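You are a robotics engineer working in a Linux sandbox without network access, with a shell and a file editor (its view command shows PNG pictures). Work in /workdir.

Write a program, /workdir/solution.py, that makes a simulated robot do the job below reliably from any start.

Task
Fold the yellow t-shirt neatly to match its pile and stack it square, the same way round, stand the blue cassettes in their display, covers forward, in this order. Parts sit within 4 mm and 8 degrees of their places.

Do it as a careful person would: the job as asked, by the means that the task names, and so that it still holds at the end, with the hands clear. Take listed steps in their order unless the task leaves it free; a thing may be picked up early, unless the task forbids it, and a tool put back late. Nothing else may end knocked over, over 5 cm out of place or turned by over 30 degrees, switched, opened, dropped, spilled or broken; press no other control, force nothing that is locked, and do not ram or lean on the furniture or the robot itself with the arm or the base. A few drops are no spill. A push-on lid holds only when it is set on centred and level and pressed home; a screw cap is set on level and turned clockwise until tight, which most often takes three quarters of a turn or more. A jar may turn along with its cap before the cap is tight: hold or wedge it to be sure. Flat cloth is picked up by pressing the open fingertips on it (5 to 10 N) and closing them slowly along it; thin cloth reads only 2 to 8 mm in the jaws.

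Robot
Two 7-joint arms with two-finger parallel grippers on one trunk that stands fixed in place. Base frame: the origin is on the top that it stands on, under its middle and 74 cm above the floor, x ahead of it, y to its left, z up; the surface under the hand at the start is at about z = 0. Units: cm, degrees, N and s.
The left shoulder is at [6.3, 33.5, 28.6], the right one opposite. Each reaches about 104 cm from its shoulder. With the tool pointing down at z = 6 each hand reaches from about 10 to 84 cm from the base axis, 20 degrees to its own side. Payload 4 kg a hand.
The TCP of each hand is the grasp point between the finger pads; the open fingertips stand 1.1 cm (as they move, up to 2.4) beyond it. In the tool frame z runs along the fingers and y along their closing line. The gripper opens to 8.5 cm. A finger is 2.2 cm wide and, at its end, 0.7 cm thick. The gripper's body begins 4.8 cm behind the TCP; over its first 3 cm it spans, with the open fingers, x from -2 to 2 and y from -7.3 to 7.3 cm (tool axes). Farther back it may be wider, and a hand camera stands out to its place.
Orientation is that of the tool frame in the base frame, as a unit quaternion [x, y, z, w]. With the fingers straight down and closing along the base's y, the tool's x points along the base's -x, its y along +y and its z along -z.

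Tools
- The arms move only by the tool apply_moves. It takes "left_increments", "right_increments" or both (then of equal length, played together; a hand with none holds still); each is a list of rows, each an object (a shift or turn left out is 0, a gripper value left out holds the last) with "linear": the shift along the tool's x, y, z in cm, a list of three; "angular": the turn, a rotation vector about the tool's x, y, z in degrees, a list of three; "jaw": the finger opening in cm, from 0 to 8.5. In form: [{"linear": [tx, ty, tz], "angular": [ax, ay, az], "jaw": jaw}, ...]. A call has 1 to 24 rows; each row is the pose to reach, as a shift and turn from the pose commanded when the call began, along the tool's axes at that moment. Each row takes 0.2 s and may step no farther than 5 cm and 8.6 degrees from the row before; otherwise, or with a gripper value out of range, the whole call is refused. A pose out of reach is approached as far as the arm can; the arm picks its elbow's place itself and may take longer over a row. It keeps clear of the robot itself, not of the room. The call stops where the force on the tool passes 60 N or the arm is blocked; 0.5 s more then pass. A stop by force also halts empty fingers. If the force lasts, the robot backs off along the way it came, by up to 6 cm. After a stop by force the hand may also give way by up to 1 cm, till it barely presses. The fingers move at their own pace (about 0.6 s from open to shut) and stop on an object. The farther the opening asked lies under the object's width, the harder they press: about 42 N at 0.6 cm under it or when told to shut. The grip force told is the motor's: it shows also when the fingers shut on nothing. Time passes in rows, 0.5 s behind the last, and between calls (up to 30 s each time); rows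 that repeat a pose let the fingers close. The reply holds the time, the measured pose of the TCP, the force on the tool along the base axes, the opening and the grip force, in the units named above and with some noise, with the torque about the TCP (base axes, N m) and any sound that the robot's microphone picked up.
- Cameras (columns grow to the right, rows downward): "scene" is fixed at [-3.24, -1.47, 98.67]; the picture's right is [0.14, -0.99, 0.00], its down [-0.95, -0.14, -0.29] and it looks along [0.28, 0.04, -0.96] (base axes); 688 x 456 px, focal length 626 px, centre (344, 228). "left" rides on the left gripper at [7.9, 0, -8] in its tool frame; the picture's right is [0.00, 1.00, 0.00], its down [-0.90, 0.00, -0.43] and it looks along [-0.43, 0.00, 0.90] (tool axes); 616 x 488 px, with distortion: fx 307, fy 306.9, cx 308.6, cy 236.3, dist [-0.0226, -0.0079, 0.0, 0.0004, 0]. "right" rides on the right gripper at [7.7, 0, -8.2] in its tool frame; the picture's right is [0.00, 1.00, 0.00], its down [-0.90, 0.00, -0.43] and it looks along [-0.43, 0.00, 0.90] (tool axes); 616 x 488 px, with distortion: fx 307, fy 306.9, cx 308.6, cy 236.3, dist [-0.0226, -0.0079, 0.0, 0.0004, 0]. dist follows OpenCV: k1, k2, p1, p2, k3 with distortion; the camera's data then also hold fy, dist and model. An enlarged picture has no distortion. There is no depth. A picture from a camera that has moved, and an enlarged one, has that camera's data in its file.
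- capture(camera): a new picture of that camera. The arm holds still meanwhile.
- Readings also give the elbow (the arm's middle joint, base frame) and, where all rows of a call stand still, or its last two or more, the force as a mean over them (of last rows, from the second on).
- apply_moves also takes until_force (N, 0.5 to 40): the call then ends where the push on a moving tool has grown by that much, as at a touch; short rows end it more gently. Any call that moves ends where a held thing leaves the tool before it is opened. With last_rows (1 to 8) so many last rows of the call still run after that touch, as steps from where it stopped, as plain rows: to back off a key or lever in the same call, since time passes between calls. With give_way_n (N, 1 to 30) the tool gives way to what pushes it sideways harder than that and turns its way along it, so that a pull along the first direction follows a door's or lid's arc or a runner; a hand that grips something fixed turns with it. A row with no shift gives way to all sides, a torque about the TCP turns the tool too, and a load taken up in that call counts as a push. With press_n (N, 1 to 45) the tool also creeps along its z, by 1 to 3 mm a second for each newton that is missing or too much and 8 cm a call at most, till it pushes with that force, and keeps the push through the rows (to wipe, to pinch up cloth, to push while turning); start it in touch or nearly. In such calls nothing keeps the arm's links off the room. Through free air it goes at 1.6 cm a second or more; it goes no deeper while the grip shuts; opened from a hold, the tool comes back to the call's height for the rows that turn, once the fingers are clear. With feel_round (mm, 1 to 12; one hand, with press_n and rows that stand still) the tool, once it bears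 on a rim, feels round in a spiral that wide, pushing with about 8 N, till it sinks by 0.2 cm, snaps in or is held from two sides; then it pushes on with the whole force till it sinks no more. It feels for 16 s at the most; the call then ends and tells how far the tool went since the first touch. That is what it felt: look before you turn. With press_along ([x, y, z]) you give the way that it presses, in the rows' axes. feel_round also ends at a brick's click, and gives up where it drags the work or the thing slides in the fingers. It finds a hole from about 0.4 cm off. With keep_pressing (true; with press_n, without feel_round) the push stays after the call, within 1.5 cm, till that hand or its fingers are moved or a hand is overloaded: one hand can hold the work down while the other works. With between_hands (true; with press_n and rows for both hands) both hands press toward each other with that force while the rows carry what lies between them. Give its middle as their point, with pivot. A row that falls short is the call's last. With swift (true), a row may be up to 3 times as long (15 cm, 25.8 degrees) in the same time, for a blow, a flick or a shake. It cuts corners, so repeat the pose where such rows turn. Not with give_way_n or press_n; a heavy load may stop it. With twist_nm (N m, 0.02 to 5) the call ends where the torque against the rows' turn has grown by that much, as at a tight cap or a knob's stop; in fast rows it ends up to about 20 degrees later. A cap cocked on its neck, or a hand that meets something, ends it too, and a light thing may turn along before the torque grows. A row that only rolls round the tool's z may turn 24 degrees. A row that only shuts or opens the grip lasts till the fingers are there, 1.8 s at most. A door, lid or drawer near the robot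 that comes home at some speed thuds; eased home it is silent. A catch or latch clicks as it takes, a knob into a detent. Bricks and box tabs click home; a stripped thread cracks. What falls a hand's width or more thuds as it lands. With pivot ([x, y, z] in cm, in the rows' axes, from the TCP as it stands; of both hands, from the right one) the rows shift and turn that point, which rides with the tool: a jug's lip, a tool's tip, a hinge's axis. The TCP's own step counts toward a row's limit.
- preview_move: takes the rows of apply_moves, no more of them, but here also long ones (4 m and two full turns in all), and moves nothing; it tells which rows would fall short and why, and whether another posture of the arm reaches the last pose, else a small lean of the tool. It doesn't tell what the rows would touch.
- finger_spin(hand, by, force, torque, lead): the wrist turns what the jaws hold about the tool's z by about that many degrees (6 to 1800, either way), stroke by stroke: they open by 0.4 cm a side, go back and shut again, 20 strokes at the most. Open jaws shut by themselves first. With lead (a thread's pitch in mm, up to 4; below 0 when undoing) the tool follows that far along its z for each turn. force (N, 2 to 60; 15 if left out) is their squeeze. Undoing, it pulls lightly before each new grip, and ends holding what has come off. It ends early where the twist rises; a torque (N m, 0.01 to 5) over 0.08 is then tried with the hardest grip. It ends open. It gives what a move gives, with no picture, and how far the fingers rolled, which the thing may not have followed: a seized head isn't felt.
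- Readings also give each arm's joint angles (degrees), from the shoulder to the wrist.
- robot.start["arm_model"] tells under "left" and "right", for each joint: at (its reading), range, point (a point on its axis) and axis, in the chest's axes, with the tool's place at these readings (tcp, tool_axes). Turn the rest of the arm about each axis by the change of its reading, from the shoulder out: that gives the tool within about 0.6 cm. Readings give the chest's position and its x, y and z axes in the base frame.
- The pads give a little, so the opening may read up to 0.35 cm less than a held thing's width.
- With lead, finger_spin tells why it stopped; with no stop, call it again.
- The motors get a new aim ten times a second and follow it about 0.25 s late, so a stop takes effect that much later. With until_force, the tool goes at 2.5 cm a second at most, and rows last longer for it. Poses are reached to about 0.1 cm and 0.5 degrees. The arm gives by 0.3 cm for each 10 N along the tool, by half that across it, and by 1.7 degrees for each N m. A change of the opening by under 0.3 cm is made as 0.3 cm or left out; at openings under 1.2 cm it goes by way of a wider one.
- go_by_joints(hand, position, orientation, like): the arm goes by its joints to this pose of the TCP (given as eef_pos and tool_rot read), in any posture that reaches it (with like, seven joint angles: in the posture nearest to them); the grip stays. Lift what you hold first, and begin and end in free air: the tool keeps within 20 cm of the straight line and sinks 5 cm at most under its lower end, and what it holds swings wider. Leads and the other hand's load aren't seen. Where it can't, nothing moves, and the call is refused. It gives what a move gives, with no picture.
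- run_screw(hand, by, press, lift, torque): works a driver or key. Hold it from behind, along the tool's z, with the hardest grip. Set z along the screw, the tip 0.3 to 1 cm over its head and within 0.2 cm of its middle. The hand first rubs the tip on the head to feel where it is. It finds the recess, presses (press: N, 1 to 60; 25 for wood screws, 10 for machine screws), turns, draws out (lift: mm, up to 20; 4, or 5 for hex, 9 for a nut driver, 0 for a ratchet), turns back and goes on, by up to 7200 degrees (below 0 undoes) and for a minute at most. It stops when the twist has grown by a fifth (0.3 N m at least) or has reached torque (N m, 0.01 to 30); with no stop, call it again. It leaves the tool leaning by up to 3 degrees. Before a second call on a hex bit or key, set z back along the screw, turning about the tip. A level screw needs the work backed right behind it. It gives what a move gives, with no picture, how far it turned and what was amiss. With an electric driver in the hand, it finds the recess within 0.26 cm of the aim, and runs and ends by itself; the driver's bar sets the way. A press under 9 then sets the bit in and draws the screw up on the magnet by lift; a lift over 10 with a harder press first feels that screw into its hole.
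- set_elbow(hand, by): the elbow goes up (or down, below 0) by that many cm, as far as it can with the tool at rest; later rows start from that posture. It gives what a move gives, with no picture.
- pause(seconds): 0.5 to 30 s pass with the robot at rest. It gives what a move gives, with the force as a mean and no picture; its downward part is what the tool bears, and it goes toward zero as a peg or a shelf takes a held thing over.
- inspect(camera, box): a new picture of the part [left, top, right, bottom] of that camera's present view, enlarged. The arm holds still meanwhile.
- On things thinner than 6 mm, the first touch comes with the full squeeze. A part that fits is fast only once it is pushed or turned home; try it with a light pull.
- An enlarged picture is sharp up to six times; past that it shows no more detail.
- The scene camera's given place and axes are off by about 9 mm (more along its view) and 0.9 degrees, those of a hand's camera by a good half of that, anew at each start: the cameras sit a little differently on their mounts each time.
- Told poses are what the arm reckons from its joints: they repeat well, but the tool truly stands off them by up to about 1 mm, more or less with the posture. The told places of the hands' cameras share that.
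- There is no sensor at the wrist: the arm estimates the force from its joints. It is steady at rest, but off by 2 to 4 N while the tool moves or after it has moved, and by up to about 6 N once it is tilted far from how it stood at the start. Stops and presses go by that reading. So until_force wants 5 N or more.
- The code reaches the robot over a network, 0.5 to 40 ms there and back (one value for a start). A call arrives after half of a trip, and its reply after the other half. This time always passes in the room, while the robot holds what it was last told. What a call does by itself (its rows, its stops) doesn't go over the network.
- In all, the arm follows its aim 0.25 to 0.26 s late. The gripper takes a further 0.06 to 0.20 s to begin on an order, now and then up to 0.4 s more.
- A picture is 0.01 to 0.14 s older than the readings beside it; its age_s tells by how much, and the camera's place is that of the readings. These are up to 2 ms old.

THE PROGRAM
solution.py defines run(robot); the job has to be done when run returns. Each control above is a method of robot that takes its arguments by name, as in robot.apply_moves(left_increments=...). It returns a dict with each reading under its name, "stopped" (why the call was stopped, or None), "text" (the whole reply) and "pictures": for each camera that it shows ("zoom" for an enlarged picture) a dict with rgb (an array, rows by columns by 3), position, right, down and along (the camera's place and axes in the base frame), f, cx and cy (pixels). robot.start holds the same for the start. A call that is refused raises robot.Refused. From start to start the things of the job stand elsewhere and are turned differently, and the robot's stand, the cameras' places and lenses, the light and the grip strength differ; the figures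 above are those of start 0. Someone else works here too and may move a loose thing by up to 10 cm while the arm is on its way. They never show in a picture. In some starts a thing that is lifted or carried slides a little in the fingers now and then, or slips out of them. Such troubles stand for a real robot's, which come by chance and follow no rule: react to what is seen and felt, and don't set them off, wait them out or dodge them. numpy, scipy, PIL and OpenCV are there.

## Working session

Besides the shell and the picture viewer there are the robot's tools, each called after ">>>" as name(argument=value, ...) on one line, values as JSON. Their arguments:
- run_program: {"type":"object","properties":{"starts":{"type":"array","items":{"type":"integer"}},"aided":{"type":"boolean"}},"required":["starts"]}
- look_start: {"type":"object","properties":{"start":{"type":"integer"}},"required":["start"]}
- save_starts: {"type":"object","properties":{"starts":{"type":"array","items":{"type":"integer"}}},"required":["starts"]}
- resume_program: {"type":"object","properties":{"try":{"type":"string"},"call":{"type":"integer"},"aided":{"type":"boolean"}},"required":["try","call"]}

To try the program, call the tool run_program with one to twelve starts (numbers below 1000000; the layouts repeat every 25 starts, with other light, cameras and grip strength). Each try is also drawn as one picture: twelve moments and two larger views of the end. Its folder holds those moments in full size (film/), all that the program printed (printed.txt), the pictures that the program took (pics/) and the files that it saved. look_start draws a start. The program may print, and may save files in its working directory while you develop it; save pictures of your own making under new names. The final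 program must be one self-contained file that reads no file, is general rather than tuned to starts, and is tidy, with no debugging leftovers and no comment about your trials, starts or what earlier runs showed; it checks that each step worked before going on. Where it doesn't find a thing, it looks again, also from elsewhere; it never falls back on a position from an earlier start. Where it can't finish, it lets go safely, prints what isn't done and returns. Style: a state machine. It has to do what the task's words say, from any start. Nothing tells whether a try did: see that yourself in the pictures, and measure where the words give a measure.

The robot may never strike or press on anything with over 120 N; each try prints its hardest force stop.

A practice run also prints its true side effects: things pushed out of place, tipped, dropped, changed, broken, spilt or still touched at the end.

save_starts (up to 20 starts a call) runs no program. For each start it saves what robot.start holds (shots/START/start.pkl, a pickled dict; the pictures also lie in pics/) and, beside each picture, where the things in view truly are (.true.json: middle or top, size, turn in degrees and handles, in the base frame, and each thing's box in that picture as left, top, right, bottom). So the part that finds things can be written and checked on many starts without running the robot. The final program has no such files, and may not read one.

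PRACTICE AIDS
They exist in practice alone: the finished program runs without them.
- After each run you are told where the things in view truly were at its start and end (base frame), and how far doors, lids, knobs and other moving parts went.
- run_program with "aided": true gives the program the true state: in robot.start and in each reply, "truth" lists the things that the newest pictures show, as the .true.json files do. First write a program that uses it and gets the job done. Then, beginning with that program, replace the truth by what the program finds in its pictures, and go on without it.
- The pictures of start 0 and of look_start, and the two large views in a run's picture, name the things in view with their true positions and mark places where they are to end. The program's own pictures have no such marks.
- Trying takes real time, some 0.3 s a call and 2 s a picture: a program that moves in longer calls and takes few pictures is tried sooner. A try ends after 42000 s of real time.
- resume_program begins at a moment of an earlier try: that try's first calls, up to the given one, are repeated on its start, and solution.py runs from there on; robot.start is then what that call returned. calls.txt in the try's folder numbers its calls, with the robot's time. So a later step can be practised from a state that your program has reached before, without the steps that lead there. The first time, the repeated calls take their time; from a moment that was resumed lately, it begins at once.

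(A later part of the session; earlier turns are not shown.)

View /workdir/runs/002_start1/pics/000_scene.png

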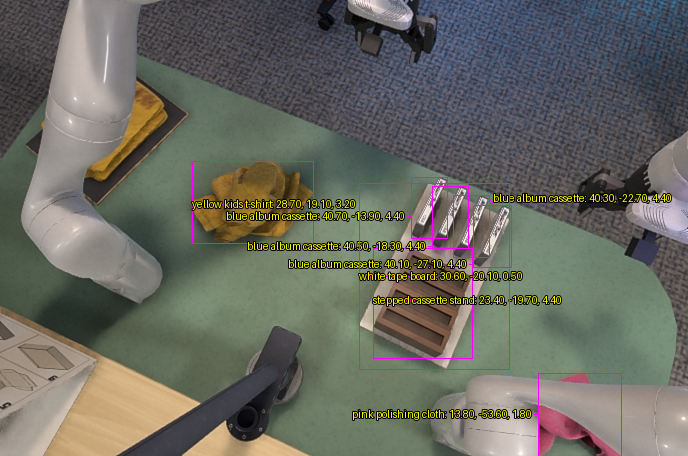

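```bash
cd /workdir && mkdir -p dev && cat > dev/montage.py <<'E'
import pickle, numpy as np, cv2, json
ims=[]
for i in range(30):
    s=pickle.load(open(f'shots/{i}/start.pkl','rb'))
    im=s['pictures']['scene']['rgb'][:,:,::-1].copy()
    cv2.putText(im,str(i),(10,30),0,1,(0,0,255),2)
    ims.append(cv2.resize(im,(516,342)))
for k in range(0,30,12):
    sub=ims[k:k+12]
    while len(sub)%3: sub.append(np.zeros_like(ims[0]))
    cv2.imwrite(f'dev/m{k}.png',np.vstack([np.hstack(sub[j:j+3]) for j in range(0,len(sub),3)]))
for i in range(30):
    seen={}
    for c in ['scene','left','right']:
        for t in json.load(open(f'shots/{i}/pics/000_{c}.true.json'))['things']:
            seen[(t['name'],tuple(t['centre']))]=t
    s=pickle.load(open(f'shots/{i}/start.pkl','rb'))
    print('---',i,s['left_eef_pos'],s['right_eef_pos'],s['pictures']['scene']['position'],s['chest position'])
    for k,t in seen.items():
        print('   ',k,t.get('size'),t.get('yaw'),t.get('lies_open'),t.get('top_z'))
E
python3 dev/montage.py
```

```text
--- 0 [45.88, 3.14, 36.08] [37.5, -26.61, 33.09] [-3.24 -1.47 98.67] [0.0, -0.01, 28.58]
    ('yellow kids t-shirt', (29.3, 20.9, 3.2)) None None 0.2 11.1
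    ('stepped cassette stand', (24.7, -18.5, 4.4)) [12.8, 16.8, 7.0] 90.0 None None
    ('blue album cassette', (41.7, -25.3, 4.4)) [10.9, 1.7, 7.0] 179.0 None None
    ('blue album cassette', (41.7, -20.9, 4.4)) [10.9, 1.7, 7.0] -179.0 None None
    ('blue album cassette', (41.8, -16.5, 4.4)) [10.9, 1.7, 7.0] 180.0 None None
    ('blue album cassette', (41.8, -12.1, 4.4)) [10.9, 1.7, 7.0] 179.0 None None
    ('white tape board', (31.9, -18.6, 0.5)) [18.0, 33.0, 0.9] 90.0 None None
--- 1 [54.29, 2.59, 28.6] [37.98, -38.83, 31.46] [ -0.44 -14.39 100.97] [-0.01, 0.01, 28.59]
    ('yellow kids t-shirt', (28.7, 19.1, 3.2)) None None 0.2 11.1
    ('stepped cassette stand', (23.4, -19.7, 4.4)) [12.8, 16.8, 7.0] 87.0 None None
    ('blue album cassette', (40.1, -27.1, 4.4)) [10.9, 1.7, 7.0] 176.0 None None
    ('blue album cassette', (40.3, -22.7, 4.4)) [10.9, 1.7, 7.0] 178.0 None None
    ('blue album cassette', (40.5, -18.3, 4.4)) [10.9, 1.7, 7.0] 177.0 None None
    ('blue album cassette', (40.7, -13.9, 4.4)) [10.9, 1.7, 7.0] 176.0 None None
    ('white tape board', (30.6, -20.1, 0.5)) [18.0, 33.0, 0.9] 87.0 None None
    ('pink polishing cloth', (13.8, -53.6, 1.8)) None None 0.32 5.7
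--- 2 [45.67, 5.48, 37.47] [41.35, -41.16, 29.0] [-8.39  0.1  99.63] [-0.01, 0.01, 28.59]
    ('yellow kids t-shirt', (28.7, 19.1, 3.2)) None None 0.2 11.1
    ('stepped cassette stand', (22.1, -19.0, 4.4)) [12.8, 16.8, 7.0] 88.0 None None
    ('blue album cassette', (38.9, -26.1, 4.4)) [10.9, 1.7, 7.0] 177.0 None None
    ('blue album cassette', (39.0, -21.7, 4.4)) [10.9, 1.7, 7.0] 179.0 None None
    ('blue album cassette', (39.1, -17.3, 4.4)) [10.9, 1.7, 7.0] 178.0 None None
    ('blue album cassette', (39.3, -12.9, 4.4)) [10.9, 1.7, 7.0] 177.0 None None
    ('white tape board', (29.3, -19.2, 0.5)) [18.0, 33.0, 0.9] 88.0 None None
    ('pink polishing cloth', (13.8, -53.6, 1.8)) None None 0.32 5.7
--- 3 [45.76, 4.76, 36.82] [38.03, -38.83, 34.29] [ 23.72 -37.76  97.71] [-0.0, 0.01, 28.58]
    ('yellow kids t-shirt', (28.7, 19.1, 3.2)) None None 0.2 11.1
    ('stepped cassette stand', (22.2, -21.4, 4.4)) [12.8, 16.8, 7.0] 95.0 None None
    ('blue album cassette', (39.6, -26.6, 4.4)) [10.9, 1.7, 7.0] -176.0 None None
    ('blue album cassette', (39.3, -22.2, 4.4)) [10.9, 1.7, 7.0] -174.0 None None
    ('blue album cassette', (38.9, -17.9, 4.4)) [10.9, 1.7, 7.0] -175.0 None None
    ('blue album cassette', (38.5, -13.5, 4.4)) [10.9, 1.7, 7.0] -176.0 None None
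    ('white tape board', (29.3, -20.9, 0.5)) [18.0, 33.0, 0.9] 95.0 None None
    ('pink polishing cloth', (13.8, -53.6, 1.8)) None None 0.32 5.7
--- 4 [53.87, 6.77, 32.46] [39.79, -37.07, 34.83] [  0.53 -17.47 100.17] [-0.0, -0.0, 28.58]
    ('yellow kids t-shirt', (29.3, 20.9, 3.2)) None None 0.2 11.1
    ('stepped cassette stand', (24.0, -21.0, 4.4)) [12.8, 16.8, 7.0] 94.0 None None
    ('blue album cassette', (41.4, -26.5, 4.4)) [10.9, 1.7, 7.0] -177.0 None None
    ('blue album cassette', (41.1, -22.2, 4.4)) [10.9, 1.7, 7.0] -175.0 None None
    ('blue album cassette', (40.8, -17.8, 4.4)) [10.9, 1.7, 7.0] -176.0 None None
    ('blue album cassette', (40.6, -13.4, 4.4)) [10.9, 1.7, 7.0] -177.0 None None
    ('white tape board', (31.2, -20.6, 0.5)) [18.0, 33.0, 0.9] 94.0 None None
--- 5 [54.22, 3.78, 28.93] [50.69, -41.12, 26.48] [  3.82  -5.44 105.39] [-0.0, 0.0, 28.59]
    ('yellow kids t-shirt', (29.3, 20.9, 3.2)) None None 0.2 11.1
    ('stepped cassette stand', (22.4, -20.0, 4.4)) [12.8, 16.8, 7.0] 89.0 None None
    ('blue album cassette', (39.3, -26.8, 4.4)) [10.9, 1.7, 7.0] 178.0 None None
    ('blue album cassette', (39.4, -22.4, 4.4)) [10.9, 1.7, 7.0] -180.0 None None
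    ('blue album cassette', (39.5, -18.0, 4.4)) [10.9, 1.7, 7.0] 179.0 None None
    ('blue album cassette', (39.5, -13.6, 4.4)) [10.9, 1.7, 7.0] 178.0 None None
    ('white tape board', (29.6, -20.1, 0.5)) [18.0, 33.0, 0.9] 89.0 None None
--- 6 [45.85, 3.15, 37.5] [36.97, -27.33, 32.19] [ 32.37  -3.96 101.62] [-0.0, 0.0, 28.58]
    ('yellow kids t-shirt', (28.7, 19.1, 3.2)) None None 0.2 11.1
    ('stepped cassette stand', (23.8, -19.0, 4.4)) [12.8, 16.8, 7.0] 91.0 None None
    ('blue album cassette', (40.9, -25.4, 4.4)) [10.9, 1.7, 7.0] 180.0 None None
    ('blue album cassette', (40.8, -21.0, 4.4)) [10.9, 1.7, 7.0] -178.0 None None
    ('blue album cassette', (40.7, -16.6, 4.4)) [10.9, 1.7, 7.0] -179.0 None None
    ('blue album cassette', (40.6, -12.2, 4.4)) [10.9, 1.7, 7.0] 180.0 None None
    ('white tape board', (31.0, -18.9, 0.5)) [18.0, 33.0, 0.9] 91.0 None None
--- 7 [45.86, 3.31, 37.51] [51.31, -37.04, 31.64] [  1.68   6.09 104.43] [-0.02, 0.01, 28.57]
    ('yellow kids t-shirt', (28.7, 19.1, 3.2)) None None 0.2 11.1
    ('stepped cassette stand', (22.2, -20.0, 4.4)) [12.8, 16.8, 7.0] 98.0 None None
    ('blue album cassette', (39.9, -24.2, 4.4)) [10.9, 1.7, 7.0] -173.0 None None
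    ('blue album cassette', (39.3, -19.8, 4.4)) [10.9, 1.7, 7.0] -171.0 None None
    ('blue album cassette', (38.7, -15.5, 4.4)) [10.9, 1.7, 7.0] -172.0 None None
    ('blue album cassette', (38.1, -11.1, 4.4)) [10.9, 1.7, 7.0] -173.0 None None
    ('white tape board', (29.3, -19.0, 0.5)) [18.0, 33.0, 0.9] 98.0 None None
--- 8 [54.2, 3.86, 27.96] [40.49, -36.31, 30.23] [  6.92  -8.14 102.19] [0.0, -0.0, 28.57]
    ('yellow kids t-shirt', (29.3, 20.9, 3.2)) None None 0.2 11.1
    ('stepped cassette stand', (20.3, -18.9, 4.4)) [12.8, 16.8, 7.0] 87.0 None None
    ('blue album cassette', (36.9, -26.4, 4.4)) [10.9, 1.7, 7.0] 176.0 None None
    ('blue album cassette', (37.1, -22.0, 4.4)) [10.9, 1.7, 7.0] 178.0 None None
    ('blue album cassette', (37.4, -17.6, 4.4)) [10.9, 1.7, 7.0] 177.0 None None
    ('blue album cassette', (37.6, -13.2, 4.4)) [10.9, 1.7, 7.0] 176.0 None None
    ('white tape board', (27.5, -19.3, 0.5)) [18.0, 33.0, 0.9] 87.0 None None
    ('pink polishing cloth', (13.8, -53.6, 1.8)) None None 0.32 5.7
--- 9 [36.98, 7.13, 36.55] [41.5, -35.1, 27.47] [ 17.08 -72.95  64.78] [-0.0, 0.01, 28.58]
    ('yellow kids t-shirt', (29.3, 20.9, 3.2)) None None 0.2 11.1
    ('stepped cassette stand', (22.0, -20.1, 4.4)) [12.8, 16.8, 7.0] 89.0 None None
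    ('blue album cassette', (38.9, -27.0, 4.4)) [10.9, 1.7, 7.0] 178.0 None None
    ('blue album cassette', (39.0, -22.6, 4.4)) [10.9, 1.7, 7.0] -180.0 None None
    ('blue album cassette', (39.1, -18.2, 4.4)) [10.9, 1.7, 7.0] 179.0 None None
    ('blue album cassette', (39.1, -13.8, 4.4)) [10.9, 1.7, 7.0] 178.0 None None
    ('white tape board', (29.2, -20.2, 0.5)) [18.0, 33.0, 0.9] 89.0 None None
    ('pink polishing cloth', (13.8, -53.6, 1.8)) None None 0.32 5.7
--- 10 [45.52, 6.55, 37.45] [38.37, -25.39, 35.7] [ 1.34  8.46 99.9 ] [0.0, 0.02, 28.58]
    ('yellow kids t-shirt', (28.7, 19.1, 3.2)) None None 0.2 11.1
    ('stepped cassette stand', (23.3, -19.5, 4.4)) [12.8, 16.8, 7.0] 92.0 None None
    ('blue album cassette', (40.5, -25.5, 4.4)) [10.9, 1.7, 7.0] -179.0 None None
    ('blue album cassette', (40.3, -21.1, 4.4)) [10.9, 1.7, 7.0] -177.0 None None
    ('blue album cassette', (40.2, -16.7, 4.4)) [10.9, 1.7, 7.0] -178.0 None None
    ('blue album cassette', (40.0, -12.3, 4.4)) [10.9, 1.7, 7.0] -179.0 None None
    ('white tape board', (30.5, -19.2, 0.5)) [18.0, 33.0, 0.9] 92.0 None None
--- 11 [45.0, 9.62, 27.28] [36.21, -28.4, 32.79] [ 41.01  -0.97 101.11] [-0.0, -0.01, 28.58]
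    ('yellow kids t-shirt', (29.3, 20.9, 3.2)) None None 0.2 11.1
    ('stepped cassette stand', (24.7, -20.7, 4.4)) [12.8, 16.8, 7.0] 96.0 None None
    ('blue album cassette', (42.3, -25.4, 4.4)) [10.9, 1.7, 7.0] -175.0 None None
    ('blue album cassette', (41.9, -21.0, 4.4)) [10.9, 1.7, 7.0] -173.0 None None
    ('blue album cassette', (41.4, -16.7, 4.4)) [10.9, 1.7, 7.0] -174.0 None None
    ('blue album cassette', (40.9, -12.3, 4.4)) [10.9, 1.7, 7.0] -175.0 None None
    ('white tape board', (31.9, -19.9, 0.5)) [18.0, 33.0, 0.9] 96.0 None None
--- 12 [44.96, 9.35, 29.63] [37.16, -27.13, 35.44] [ 11.69  18.06 100.63] [0.0, -0.02, 28.58]
    ('yellow kids t-shirt', (29.3, 20.9, 3.2)) None None 0.2 11.1
    ('stepped cassette stand', (24.5, -21.6, 4.4)) [12.8, 16.8, 7.0] 97.0 None None
    ('blue album cassette', (42.2, -26.1, 4.4)) [10.9, 1.7, 7.0] -174.0 None None
    ('blue album cassette', (41.6, -21.7, 4.4)) [10.9, 1.7, 7.0] -172.0 None None
    ('blue album cassette', (41.1, -17.4, 4.4)) [10.9, 1.7, 7.0] -173.0 None None
    ('blue album cassette', (40.6, -13.0, 4.4)) [10.9, 1.7, 7.0] -174.0 None None
    ('white tape board', (31.7, -20.7, 0.5)) [18.0, 33.0, 0.9] 97.0 None None
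--- 13 [45.86, 3.36, 37.47] [44.1, -31.72, 27.88] [ 39.12 -20.26  98.38] [-0.0, 0.01, 28.59]
    ('yellow kids t-shirt', (28.7, 19.1, 3.2)) None None 0.2 11.1
    ('stepped cassette stand', (22.4, -19.2, 4.4)) [12.8, 16.8, 7.0] 95.0 None None
    ('blue album cassette', (39.9, -24.4, 4.4)) [10.9, 1.7, 7.0] -176.0 None None
    ('blue album cassette', (39.5, -20.1, 4.4)) [10.9, 1.7, 7.0] -174.0 None None
    ('blue album cassette', (39.2, -15.7, 4.4)) [10.9, 1.7, 7.0] -175.0 None None
    ('blue album cassette', (38.8, -11.3, 4.4)) [10.9, 1.7, 7.0] -176.0 None None
    ('white tape board', (29.6, -18.7, 0.5)) [18.0, 33.0, 0.9] 95.0 None None
--- 14 [45.53, 6.54, 37.47] [42.38, -34.08, 29.34] [  2.92 -15.24  98.9 ] [-0.0, -0.01, 28.59]
    ('yellow kids t-shirt', (29.3, 20.9, 3.2)) None None 0.2 11.1
    ('stepped cassette stand', (24.6, -19.1, 4.4)) [12.8, 16.8, 7.0] 88.0 None None
    ('blue album cassette', (41.4, -26.2, 4.4)) [10.9, 1.7, 7.0] 177.0 None None
    ('blue album cassette', (41.5, -21.8, 4.4)) [10.9, 1.7, 7.0] 179.0 None None
    ('blue album cassette', (41.6, -17.4, 4.4)) [10.9, 1.7, 7.0] 178.0 None None
    ('blue album cassette', (41.8, -13.0, 4.4)) [10.9, 1.7, 7.0] 177.0 None None
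    ('white tape board', (31.8, -19.3, 0.5)) [18.0, 33.0, 0.9] 88.0 None None
    ('pink polishing cloth', (13.8, -53.6, 1.8)) None None 0.32 5.7
--- 15 [45.21, 8.58, 26.54] [35.95, -28.66, 34.29] [-1.89  1.73 99.09] [0.01, 0.01, 28.58]
    ('yellow kids t-shirt', (28.7, 19.1, 3.2)) None None 0.2 11.1
    ('stepped cassette stand', (24.4, -21.9, 4.4)) [12.8, 16.8, 7.0] 98.0 None None
    ('blue album cassette', (42.1, -26.2, 4.4)) [10.9, 1.7, 7.0] -173.0 None None
    ('blue album cassette', (41.5, -21.9, 4.4)) [10.9, 1.7, 7.0] -171.0 None None
    ('blue album cassette', (40.9, -17.5, 4.4)) [10.9, 1.7, 7.0] -172.0 None None
    ('blue album cassette', (40.3, -13.2, 4.4)) [10.9, 1.7, 7.0] -173.0 None None
    ('white tape board', (31.5, -21.0, 0.5)) [18.0, 33.0, 0.9] 98.0 None None
--- 16 [45.96, 0.21, 37.49] [42.33, -42.38, 36.19] [ 10.48   5.6  107.37] [-0.01, -0.0, 28.58]
    ('yellow kids t-shirt', (29.3, 20.9, 3.2)) None None 0.2 11.1
    ('stepped cassette stand', (22.4, -23.2, 4.4)) [12.8, 16.8, 7.0] 99.0 None None
    ('blue album cassette', (40.2, -27.1, 4.4)) [10.9, 1.7, 7.0] -172.0 None None
    ('blue album cassette', (39.5, -22.8, 4.4)) [10.9, 1.7, 7.0] -170.0 None None
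    ('blue album cassette', (38.8, -18.4, 4.4)) [10.9, 1.7, 7.0] -171.0 None None
    ('blue album cassette', (38.2, -14.1, 4.4)) [10.9, 1.7, 7.0] -172.0 None None
    ('white tape board', (29.5, -22.1, 0.5)) [18.0, 33.0, 0.9] 99.0 None None
--- 17 [45.84, 4.22, 37.53] [41.21, -42.43, 36.13] [  2.79  -8.31 105.73] [0.01, 0.0, 28.59]
    ('yellow kids t-shirt', (28.7, 19.1, 3.2)) None None 0.2 11.1
    ('stepped cassette stand', (22.4, -20.7, 4.4)) [12.8, 16.8, 7.0] 91.0 None None
    ('blue album cassette', (39.4, -27.1, 4.4)) [10.9, 1.7, 7.0] 180.0 None None
    ('blue album cassette', (39.4, -22.7, 4.4)) [10.9, 1.7, 7.0] -178.0 None None
    ('blue album cassette', (39.3, -18.3, 4.4)) [10.9, 1.7, 7.0] -179.0 None None
    ('blue album cassette', (39.3, -13.9, 4.4)) [10.9, 1.7, 7.0] 180.0 None None
    ('white tape board', (29.6, -20.6, 0.5)) [18.0, 33.0, 0.9] 91.0 None None
--- 18 [45.38, 7.62, 31.97] [51.08, -39.2, 31.21] [ 23.54  22.09 103.6 ] [-0.01, 0.0, 28.56]
    ('yellow kids t-shirt', (28.7, 19.1, 3.2)) None None 0.2 11.1
    ('stepped cassette stand', (23.3, -21.4, 4.4)) [12.8, 16.8, 7.0] 95.0 None None
    ('blue album cassette', (40.8, -26.4, 4.4)) [10.9, 1.7, 7.0] -176.0 None None
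    ('blue album cassette', (40.4, -22.0, 4.4)) [10.9, 1.7, 7.0] -174.0 None None
    ('blue album cassette', (40.0, -17.7, 4.4)) [10.9, 1.7, 7.0] -175.0 None None
    ('blue album cassette', (39.7, -13.3, 4.4)) [10.9, 1.7, 7.0] -176.0 None None
    ('white tape board', (30.5, -20.7, 0.5)) [18.0, 33.0, 0.9] 95.0 None None
--- 19 [53.69, 8.47, 28.95] [47.86, -38.94, 30.14] [ 51.85  -9.59 101.66] [0.01, -0.0, 28.57]
    ('yellow kids t-shirt', (29.3, 20.9, 3.2)) None None 0.2 11.1
    ('stepped cassette stand', (24.6, -18.9, 4.4)) [12.8, 16.8, 7.0] 92.0 None None
    ('blue album cassette', (41.9, -24.8, 4.4)) [10.9, 1.7, 7.0] -179.0 None None
    ('blue album cassette', (41.7, -20.4, 4.4)) [10.9, 1.7, 7.0] -177.0 None None
    ('blue album cassette', (41.5, -16.0, 4.4)) [10.9, 1.7, 7.0] -178.0 None None
    ('blue album cassette', (41.4, -11.6, 4.4)) [10.9, 1.7, 7.0] -179.0 None None
    ('white tape board', (31.8, -18.6, 0.5)) [18.0, 33.0, 0.9] 92.0 None None
--- 20 [54.28, 2.73, 30.6] [40.79, -35.91, 34.27] [ 14.71  -7.73 103.73] [-0.01, -0.0, 28.57]
    ('yellow kids t-shirt', (29.3, 20.9, 3.2)) None None 0.2 11.1
    ('stepped cassette stand', (22.6, -18.9, 4.4)) [12.8, 16.8, 7.0] 84.0 None None
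    ('blue album cassette', (38.9, -27.1, 4.4)) [10.9, 1.7, 7.0] 173.0 None None
    ('blue album cassette', (39.3, -22.7, 4.4)) [10.9, 1.7, 7.0] 175.0 None None
    ('blue album cassette', (39.7, -18.3, 4.4)) [10.9, 1.7, 7.0] 174.0 None None
    ('blue album cassette', (40.1, -14.0, 4.4)) [10.9, 1.7, 7.0] 173.0 None None
    ('white tape board', (29.8, -19.6, 0.5)) [18.0, 33.0, 0.9] 84.0 None None
--- 21 [45.28, 8.03, 37.27] [54.74, -42.03, 27.01] [ -3.51  -1.08 105.85] [-0.0, 0.0, 28.56]
    ('yellow kids t-shirt', (29.3, 20.9, 3.2)) None None 0.2 11.1
    ('stepped cassette stand', (22.4, -22.2, 4.4)) [12.8, 16.8, 7.0] 97.0 None None
    ('blue album cassette', (40.1, -26.8, 4.4)) [10.9, 1.7, 7.0] -174.0 None None
    ('blue album cassette', (39.6, -22.4, 4.4)) [10.9, 1.7, 7.0] -172.0 None None
    ('blue album cassette', (39.1, -18.0, 4.4)) [10.9, 1.7, 7.0] -173.0 None None
    ('blue album cassette', (38.5, -13.7, 4.4)) [10.9, 1.7, 7.0] -174.0 None None
    ('white tape board', (29.6, -21.4, 0.5)) [18.0, 33.0, 0.9] 97.0 None None
--- 22 [45.26, 8.08, 28.04] [44.99, -43.82, 30.34] [ -1.88  18.55 101.84] [0.01, 0.02, 28.58]
    ('yellow kids t-shirt', (29.3, 20.9, 3.2)) None None 0.2 11.1
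    ('stepped cassette stand', (22.8, -19.5, 4.4)) [12.8, 16.8, 7.0] 88.0 None None
    ('blue album cassette', (39.5, -26.7, 4.4)) [10.9, 1.7, 7.0] 177.0 None None
    ('blue album cassette', (39.7, -22.3, 4.4)) [10.9, 1.7, 7.0] 179.0 None None
    ('blue album cassette', (39.8, -17.9, 4.4)) [10.9, 1.7, 7.0] 178.0 None None
    ('blue album cassette', (39.9, -13.5, 4.4)) [10.9, 1.7, 7.0] 177.0 None None
    ('white tape board', (30.0, -19.8, 0.5)) [18.0, 33.0, 0.9] 88.0 None None
    ('pink polishing cloth', (13.8, -53.6, 1.8)) None None 0.32 5.7
--- 23 [45.96, 1.49, 37.46] [44.03, -31.96, 31.31] [ 24.59 -12.03 103.24] [0.0, -0.02, 28.58]
    ('yellow kids t-shirt', (28.7, 19.1, 3.2)) None None 0.2 11.1
    ('stepped cassette stand', (20.9, -19.9, 4.4)) [12.8, 16.8, 7.0] 88.0 None None
    ('blue album cassette', (37.6, -27.1, 4.4)) [10.9, 1.7, 7.0] 177.0 None None
    ('blue album cassette', (37.8, -22.7, 4.4)) [10.9, 1.7, 7.0] 179.0 None None
    ('blue album cassette', (37.9, -18.3, 4.4)) [10.9, 1.7, 7.0] 178.0 None None
    ('blue album cassette', (38.1, -13.9, 4.4)) [10.9, 1.7, 7.0] 177.0 None None
    ('white tape board', (28.1, -20.2, 0.5)) [18.0, 33.0, 0.9] 88.0 None None
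--- 24 [46.0, 0.02, 37.52] [45.99, -41.98, 26.49] [-12.83  28.96 133.27] [0.0, 0.01, 28.58]
    ('yellow kids t-shirt', (28.7, 19.1, 3.2)) None None 0.2 11.1
    ('stepped cassette stand', (20.0, -20.3, 4.4)) [12.8, 16.8, 7.0] 90.0 None None
    ('blue album cassette', (37.0, -27.0, 4.4)) [10.9, 1.7, 7.0] 179.0 None None
    ('blue album cassette', (37.0, -22.6, 4.4)) [10.9, 1.7, 7.0] -179.0 None None
    ('blue album cassette', (37.0, -18.2, 4.4)) [10.9, 1.7, 7.0] 180.0 None None
    ('blue album cassette', (37.1, -13.8, 4.4)) [10.9, 1.7, 7.0] 179.0 None None
    ('white tape board', (27.2, -20.3, 0.5)) [18.0, 33.0, 0.9] 90.0 None None
    ('pink polishing cloth', (13.8, -53.6, 1.8)) None None 0.32 5.7
--- 25 [36.58, 8.76, 36.65] [43.43, -32.64, 31.35] [ 24.6  -23.12  99.89] [-0.01, -0.0, 28.58]
    ('yellow kids t-shirt', (29.3, 20.9, 3.2)) None None 0.2 11.1
    ('stepped cassette stand', (24.7, -18.5, 4.4)) [12.8, 16.8, 7.0] 89.0 None None
    ('blue album cassette', (41.7, -25.3, 4.4)) [10.9, 1.7, 7.0] 178.0 None None
    ('blue album cassette', (41.7, -20.9, 4.4)) [10.9, 1.7, 7.0] -180.0 None None
    ('blue album cassette', (41.8, -16.5, 4.4)) [10.9, 1.7, 7.0] 179.0 None None
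    ('blue album cassette', (41.8, -12.1, 4.4)) [10.9, 1.7, 7.0] 178.0 None None
    ('white tape board', (31.9, -18.6, 0.5)) [18.0, 33.0, 0.9] 89.0 None None
--- 26 [54.34, 0.36, 28.82] [48.41, -44.56, 31.07] [  3.8  -10.33 105.3 ] [0.0, -0.02, 28.56]
    ('yellow kids t-shirt', (28.7, 19.1, 3.2)) None None 0.2 11.1
    ('stepped cassette stand', (23.4, -19.7, 4.4)) [12.8, 16.8, 7.0] 87.0 None None
    ('blue album cassette', (40.1, -27.1, 4.4)) [10.9, 1.7, 7.0] 176.0 None None
    ('blue album cassette', (40.3, -22.7, 4.4)) [10.9, 1.7, 7.0] 178.0 None None
    ('blue album cassette', (40.5, -18.3, 4.4)) [10.9, 1.7, 7.0] 177.0 None None
    ('blue album cassette', (40.7, -13.9, 4.4)) [10.9, 1.7, 7.0] 176.0 None None
    ('white tape board', (30.6, -20.1, 0.5)) [18.0, 33.0, 0.9] 87.0 None None
--- 27 [45.93, 2.43, 37.15] [54.09, -49.54, 27.17] [ 20.19 -18.   112.64] [-0.0, 0.01, 28.59]
    ('yellow kids t-shirt', (28.7, 19.1, 3.2)) None None 0.2 11.1
    ('stepped cassette stand', (22.1, -19.0, 4.4)) [12.8, 16.8, 7.0] 88.0 None None
    ('blue album cassette', (38.9, -26.1, 4.4)) [10.9, 1.7, 7.0] 177.0 None None
    ('blue album cassette', (39.0, -21.7, 4.4)) [10.9, 1.7, 7.0] 179.0 None None
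    ('blue album cassette', (39.1, -17.3, 4.4)) [10.9, 1.7, 7.0] 178.0 None None
    ('blue album cassette', (39.3, -12.9, 4.4)) [10.9, 1.7, 7.0] 177.0 None None
--- 28 [53.67, 8.44, 31.09] [45.21, -37.78, 26.73] [ 14.04  -2.66 104.09] [0.01, 0.0, 28.57]
    ('yellow kids t-shirt', (28.7, 19.1, 3.2)) None None 0.2 11.1
    ('stepped cassette stand', (22.2, -21.4, 4.4)) [12.8, 16.8, 7.0] 95.0 None None
    ('blue album cassette', (39.6, -26.6, 4.4)) [10.9, 1.7, 7.0] -176.0 None None
    ('blue album cassette', (39.3, -22.2, 4.4)) [10.9, 1.7, 7.0] -174.0 None None
    ('blue album cassette', (38.9, -17.9, 4.4)) [10.9, 1.7, 7.0] -175.0 None None
    ('blue album cassette', (38.5, -13.5, 4.4)) [10.9, 1.7, 7.0] -176.0 None None
    ('white tape board', (29.3, -20.9, 0.5)) [18.0, 33.0, 0.9] 95.0 None None
    ('pink polishing cloth', (13.8, -53.6, 1.8)) None None 0.32 5.7
--- 29 [45.94, 2.79, 37.39] [48.49, -46.37, 33.34] [ 17.09  -3.93 111.08] [0.01, 0.0, 28.56]
    ('yellow kids t-shirt', (29.3, 20.9, 3.2)) None None 0.2 11.1
    ('stepped cassette stand', (24.0, -21.0, 4.4)) [12.8, 16.8, 7.0] 94.0 None None
    ('blue album cassette', (41.4, -26.5, 4.4)) [10.9, 1.7, 7.0] -177.0 None None
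    ('blue album cassette', (41.1, -22.1, 4.4)) [10.9, 1.7, 7.0] -175.0 None None
    ('blue album cassette', (40.8, -17.8, 4.4)) [10.9, 1.7, 7.0] -176.0 None None
    ('blue album cassette', (40.6, -13.4, 4.4)) [10.9, 1.7, 7.0] -177.0 None None
```

View /workdir/dev/m0.png

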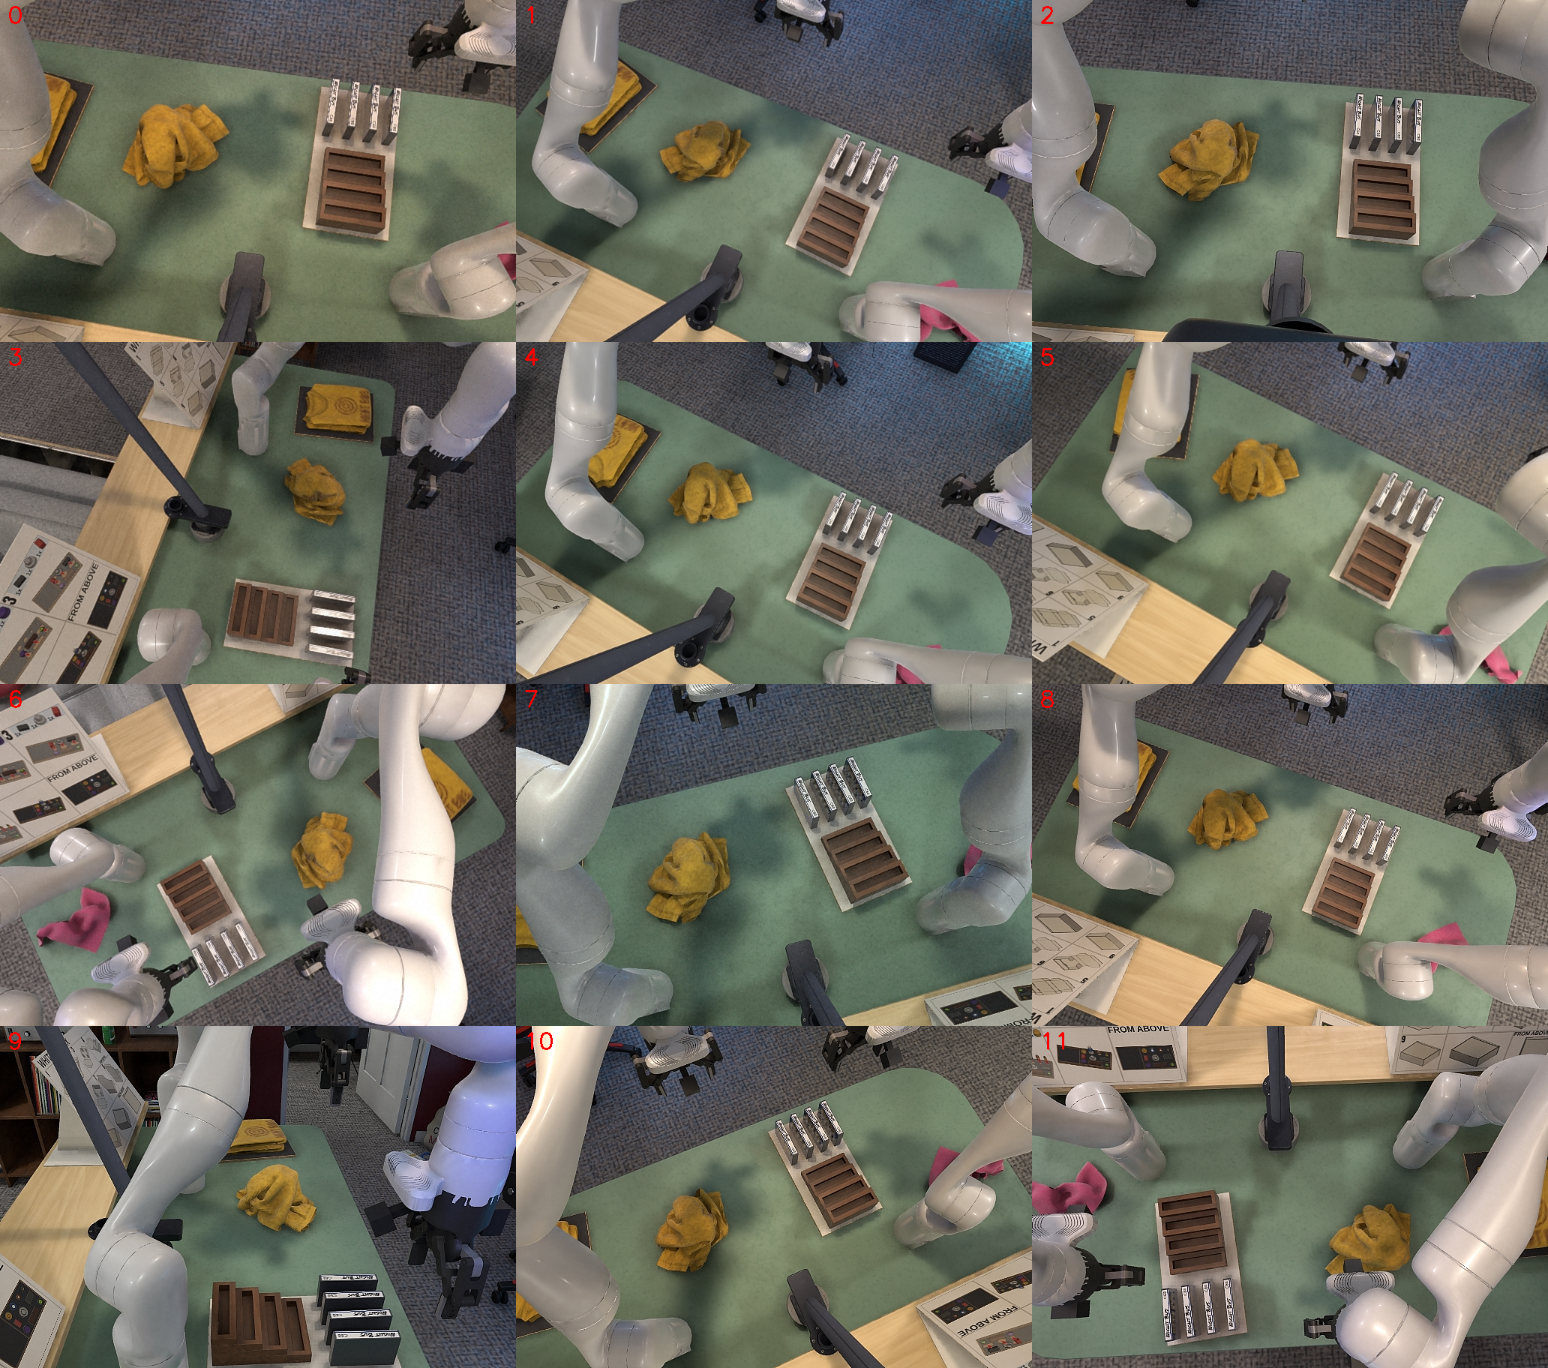

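View /workdir/dev/m12.png

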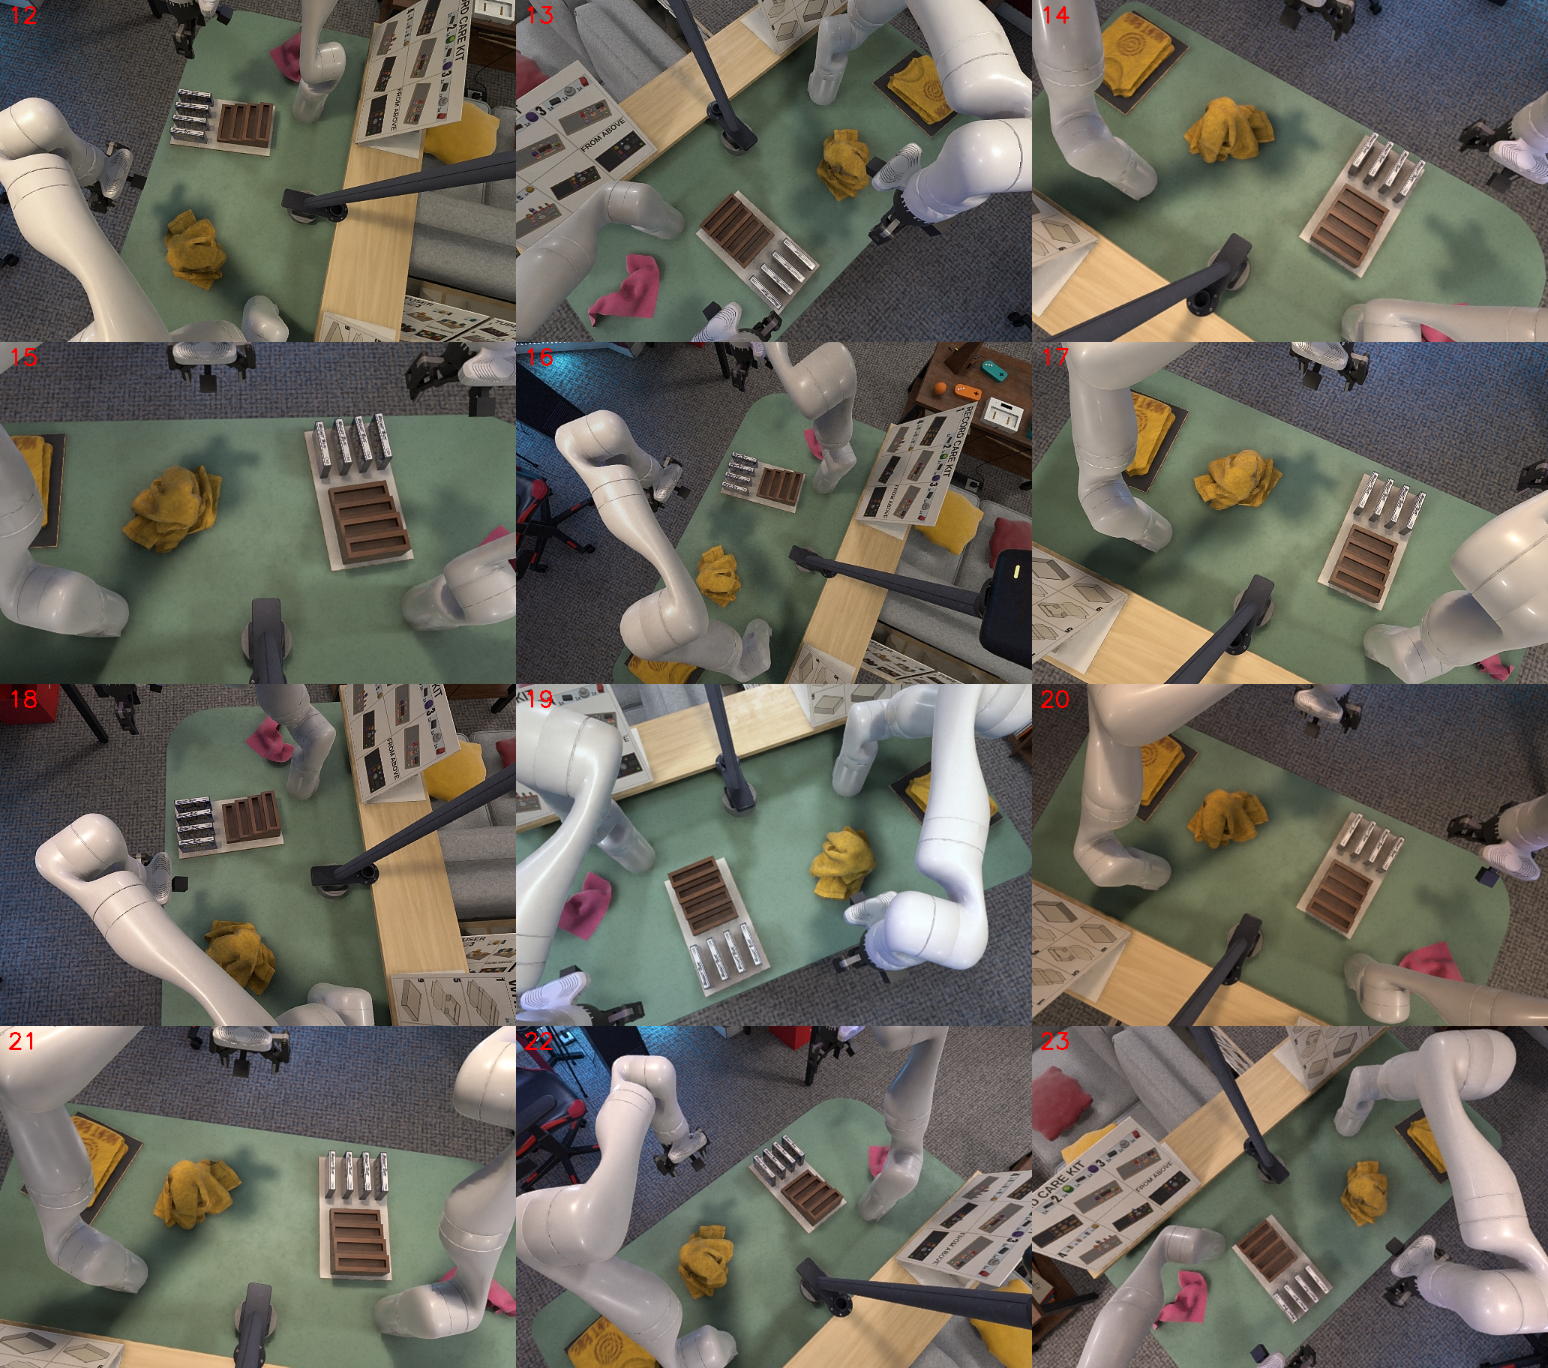

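```bash
cd /workdir && cat > dev/lib0.py <<'E'
import math, pickle, time
import numpy as np, cv2
from scipy.spatial.transform import Rotation as Rot

DOWN = np.array([[-1., 0, 0], [0, 1, 0], [0, 0, -1]])
def rz(d): return Rot.from_euler('z', d, degrees=True).as_matrix()
def ry(d): return Rot.from_euler('y', d, degrees=True).as_matrix()
def rx(d): return Rot.from_euler('x', d, degrees=True).as_matrix()
def down(yaw=0, pitch=0, roll=0):
    """pitch>0: fingers lean back toward the camera's side (25.5: camera looks straight down)"""
    return rz(yaw) @ ry(pitch) @ rx(roll) @ DOWN

class Bot:
    def __init__(s, robot):
        s.r = robot; s.last = robot.start; s.cmd = {}; s.n = 0
        s.sync()
    def pose(s, h):
        return np.array(s.last[h + '_eef_pos'], float), Rot.from_quat(s.last[h + '_tool_rot']).as_matrix()
    def sync(s):
        for h in ('left', 'right'): s.cmd[h] = s.pose(h)
    def row(s, h, p, R, jaw=None):
        p0, R0 = s.cmd[h]
        d = {'linear': (R0.T @ (np.asarray(p) - p0)).tolist(), 'angular': Rot.from_matrix(R0.T @ R).as_rotvec(degrees=True).tolist()}
        if jaw is not None: d['jaw'] = float(jaw)
        return d
    def play(s, paths, **kw):
        n = max(len(v) for v in paths.values())
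        paths = {h: list(v) + [v[-1]] * (n - len(v)) for h, v in paths.items()}
        for i in range(0, n, 24):
            args = {h + '_increments': [s.row(h, *w) for w in v[i:i + 24]] for h, v in paths.items()}
            s.last = s.r.apply_moves(**args, **kw)
            for h, v in paths.items():
                w = v[i:i + 24][-1]; s.cmd[h] = (np.array(w[0], float), w[1])
            if s.last['stopped']:
                print('stopped', s.last['stopped']); 
                for h in paths: s.cmd[h] = s.pose(h)
                break
            for h in paths:
                p, R = s.pose(h)
                e = np.linalg.norm(p - s.cmd[h][0]); a = np.degrees(Rot.from_matrix(R.T @ s.cmd[h][1]).magnitude())
                if e > 0.6 or a > 2.5:
                    print('short', h, round(e, 2), round(a, 1), s.last['text'][-300:]); s.cmd[h] = (p, R)
        return s.last
    def go(s, step=4.5, turn=8, **kw):
        goals = {h: kw.pop(h) for h in ('left', 'right') if h in kw}
        n = 1; G = {}
        for h, g in goals.items():
            p0, R0 = s.cmd[h]
            p = p0 if g[0] is None else np.array(g[0], float); R = R0 if len(g) < 2 or g[1] is None else g[1]
            rv = Rot.from_matrix(R0.T @ R).as_rotvec()
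            G[h] = (p0, R0, p, rv, g[2] if len(g) > 2 else None)
            n = max(n, math.ceil(np.linalg.norm(p - p0) / step), math.ceil(np.degrees(np.linalg.norm(rv)) / turn))
        return s.play({h: [(p0 + (p - p0) * k / n, R0 @ Rot.from_rotvec(rv * k / n).as_matrix(), j) for k in range(1, n + 1)] for h, (p0, R0, p, rv, j) in G.items()}, **kw)
    def shot(s, cam, name=None):
        r = s.r.capture(camera=cam); s.last = r
        pic = dict(r['pictures'][cam])
        if name: pickle.dump((pic, r.get('truth')), open(name + '.pkl', 'wb'))
        return pic
    def show(s, tag=''):
        L = s.last
        print(tag, 't', L['t'], *[f"{h[0]} {L[h+'_eef_pos']} F{L[h+'_ft_force']} w{L[h+'_grip_width']} g{L[h+'_finger_force']} q{L[h+'_joint angles']}" for h in ('left', 'right')], sep=' | ')
E
cat > dev/e1.py <<'E'
def run(robot):
    b = Bot(robot)
    t=time.time()
    b.go(left=([30,20,36],down(0,25)), right=([30,-20,30],down(0,25))); b.show('a'); print(b.last['text'], b.last['pictures'].keys(), time.time()-t)
    b.shot('left','heap'); b.shot('right','board'); b.shot('scene','scene')
    print(b.last['text'], b.last.get('truth'))
    b.go(left=([34,55,28],down(0,25)), right=([24,-19,18],down(0,25))); b.show('b')
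    b.shot('left','pile'); b.shot('right','stand')
    b.go(left=([34,55,12],down(0,25)), right=([41,-19,16],down(0,25))); b.show('c')
    b.shot('left','pile2'); b.shot('right','cass')
    b.go(left=([30,40,40],down(0,25)), right=([50,-30,25],down(0,25))); b.show('d')
    b.shot('left','wide'); b.shot('right','cass2');b.shot('scene','scene2')
    print(b.last.get('truth'))
E
cat dev/lib0.py dev/e1.py > solution.py
```

```text
(no output)
```

>>> run_program(starts=[0], aided=true)

```text
start 0: the program ran to its end; ended at 10 s after 14 calls; force stops 0; side effects: none; picture: runs/004_start0/film.png
truly, at the start (base frame, cm): yellow kids t-shirt middle [29.3, 20.9, 3.2], its own corners (two of the hem, then the upper outer ends) [[21.4, 20.5, 0.1], [28.6, 21.4, 0.1], [34.2, 11.1, 0.1], [23.8, 28.6, 0.1]], the middle of its top edge [37.7, 18.7, 0.5], 20% lying open; stepped cassette stand middle [24.7, -18.5, 4.4], turned 90.0 degrees; blue album cassette middle [41.7, -25.3, 4.4], turned 179.0 degrees; blue album cassette middle [41.7, -20.9, 4.4], turned -179.0 degrees; blue album cassette middle [41.8, -16.5, 4.4], turned 180.0 degrees; blue album cassette middle [41.8, -12.1, 4.4], turned 179.0 degrees; white tape board middle [31.9, -18.6, 0.5], turned 90.0 degrees
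truly, at the end (base frame, cm): yellow kids t-shirt middle [29.3, 20.9, 3.2], its own corners (two of the hem, then the upper outer ends) [[21.4, 20.5, 0.1], [28.6, 21.4, 0.1], [34.2, 11.1, 0.1], [23.8, 28.6, 0.1]], the middle of its top edge [37.7, 18.7, 0.5], 20% lying open; stepped cassette stand middle [24.7, -18.5, 4.4], turned 90.0 degrees; blue album cassette middle [41.7, -25.3, 4.4], turned 179.0 degrees; blue album cassette middle [41.7, -20.9, 4.4], turned -179.0 degrees; blue album cassette middle [41.8, -16.5, 4.4], turned 180.0 degrees; blue album cassette middle [41.8, -12.1, 4.4], turned 179.0 degrees; white tape board middle [31.9, -18.6, 0.5], turned 90.0 degrees; folded yellow t-shirt middle [29.6, 54.8, 4.0], turned 84.0 degrees; folded yellow t-shirt middle [28.6, 55.1, 1.9], turned 81.0 degrees; black shirt board middle [29.0, 54.4, 0.5], turned 83.0 degrees
name': 'blue album cassette', 'centre': [41.8, -12.1, 4.4], 'size': [10.9, 1.7, 7.0], 'yaw': 179.0, 'tilt': 0, 'foot_top_z': [0.9, 7.9]}, {'name': 'white tape board', 'centre': [31.9, -18.6, 0.5], 'size': [18.0, 33.0, 0.9], 'yaw': 90.0, 'tilt': 0, 'foot_top_z': [0.0, 0.9]}]
b | t | 5.5 | l [34.01, 54.89, 28.08] F[0.1, 0.3, -0.8] w8.51 g0.1 q[-65.6, 40.5, -68.7, 84.8, 35.9, 105.5, 175.4] | r [23.95, -19.05, 18.04] F[0.0, -1.0, -0.1] w8.51 g0.1 q[148.6, -41.8, 98.3, 121.0, 22.8, 70.8, 115.2]
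c | t | 7.7 | l [33.99, 54.94, 12.03] F[-0.2, 1.1, -0.7] w8.51 g0.1 q[-62.9, 52.9, -61.1, 98.4, 45.6, 86.3, 166.1] | r [40.95, -18.99, 15.99] F[0.0, -1.4, -0.7] w8.51 g0.1 q[157.7, -55.2, 110.2, 92.0, 33.1, 86.5, 126.3]
d | t | 10.1 | l [29.96, 39.99, 40.07] F[0.2, 1.0, -0.4] w8.51 g0.0 q[-62.5, 24.0, -78.1, 83.6, 17.0, 115.3, 164.6] | r [49.95, -29.98, 24.97] F[0.2, -0.5, 0.4] w8.51 g0.0 q[152.5, -54.6, 109.6, 67.1, 36.1, 109.1, 145.0]
[{'name': 'yellow kids t-shirt', 'centre': [29.3, 20.9, 3.2], 'corners': [[39.1, 16.5, 0.2], [22.2, 30.9, 0.4], [19.2, 26.0, 0.4], [34.1, 9.2, 0.8]], 'top_z': 11.1, 'own_corners': [[21.4, 20.5, 0.1], [28.6, 21.4, 0.1], [34.2, 11.1, 0.1], [23.8, 28.6, 0.1]], 'lies_open': 0.2, 'neck': [37.7, 18.7, 0.5]}, {'name': 'stepped cassette stand', 'centre': [24.7, -18.5, 4.4], 'size': [12.8, 16.8, 7.0], 'yaw': 90.0, 'tilt': 0, 'foot_top_z': [0.9, 7.9]}, {'name': 'blue album cassette', 'centre': [41.7, -25.3, 4.4], 'size': [10.9, 1.7, 7.0], 'yaw': 179.0, 'tilt': 0, 'foot_top_z': [0.9, 7.9]}, {'name': 'blue album cassette', 'centre': [41.7, -20.9, 4.4], 'size': [10.9, 1.7, 7.0], 'yaw': -179.0, 'tilt': 0, 'foot_top_z': [0.9, 7.9]}, {'name': 'blue album cassette', 'centre': [41.8, -16.5, 4.4], 'size': [10.9, 1.7, 7.0], 'yaw': 180.0, 'tilt': 0, 'foot_top_z': [0.9, 7.9]}, {'name': 'blue album cassette', 'centre': [41.8, -12.1, 4.4], 'size': [10.9, 1.7, 7.0], 'yaw': 179.0, 'tilt': 0, 'foot_top_z': [0.9, 7.9]}, {'name': 'white tape board', 'centre': [31.9, -18.6, 0.5], 'size': [18.0, 33.0, 0.9], 'yaw': 90.0, 'tilt': 0, 'foot_top_z': [0.0, 0.9]}, {'name': 'folded yellow t-shirt', 'centre': [29.6, 54.8, 4.0], 'size': [18.9, 22.9, 2.1], 'yaw': 84.0, 'tilt': 0, 'foot_top_z': [3.0, 5.1]}, {'name': 'folded yellow t-shirt', 'centre': [28.6, 55.1, 1.9], 'size': [18.9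, 22.9, 2.1], 'yaw': 81.0, 'tilt': 0, 'foot_top_z': [0.7, 3.1]}, {'name': 'black shirt board', 'centre': [29.0, 54.4, 0.5], 'size': [22.0, 27.0, 0.9], 'yaw': 83.0, 'tilt': 0, 'foot_top_z': [0.0, 0.9]}]
```

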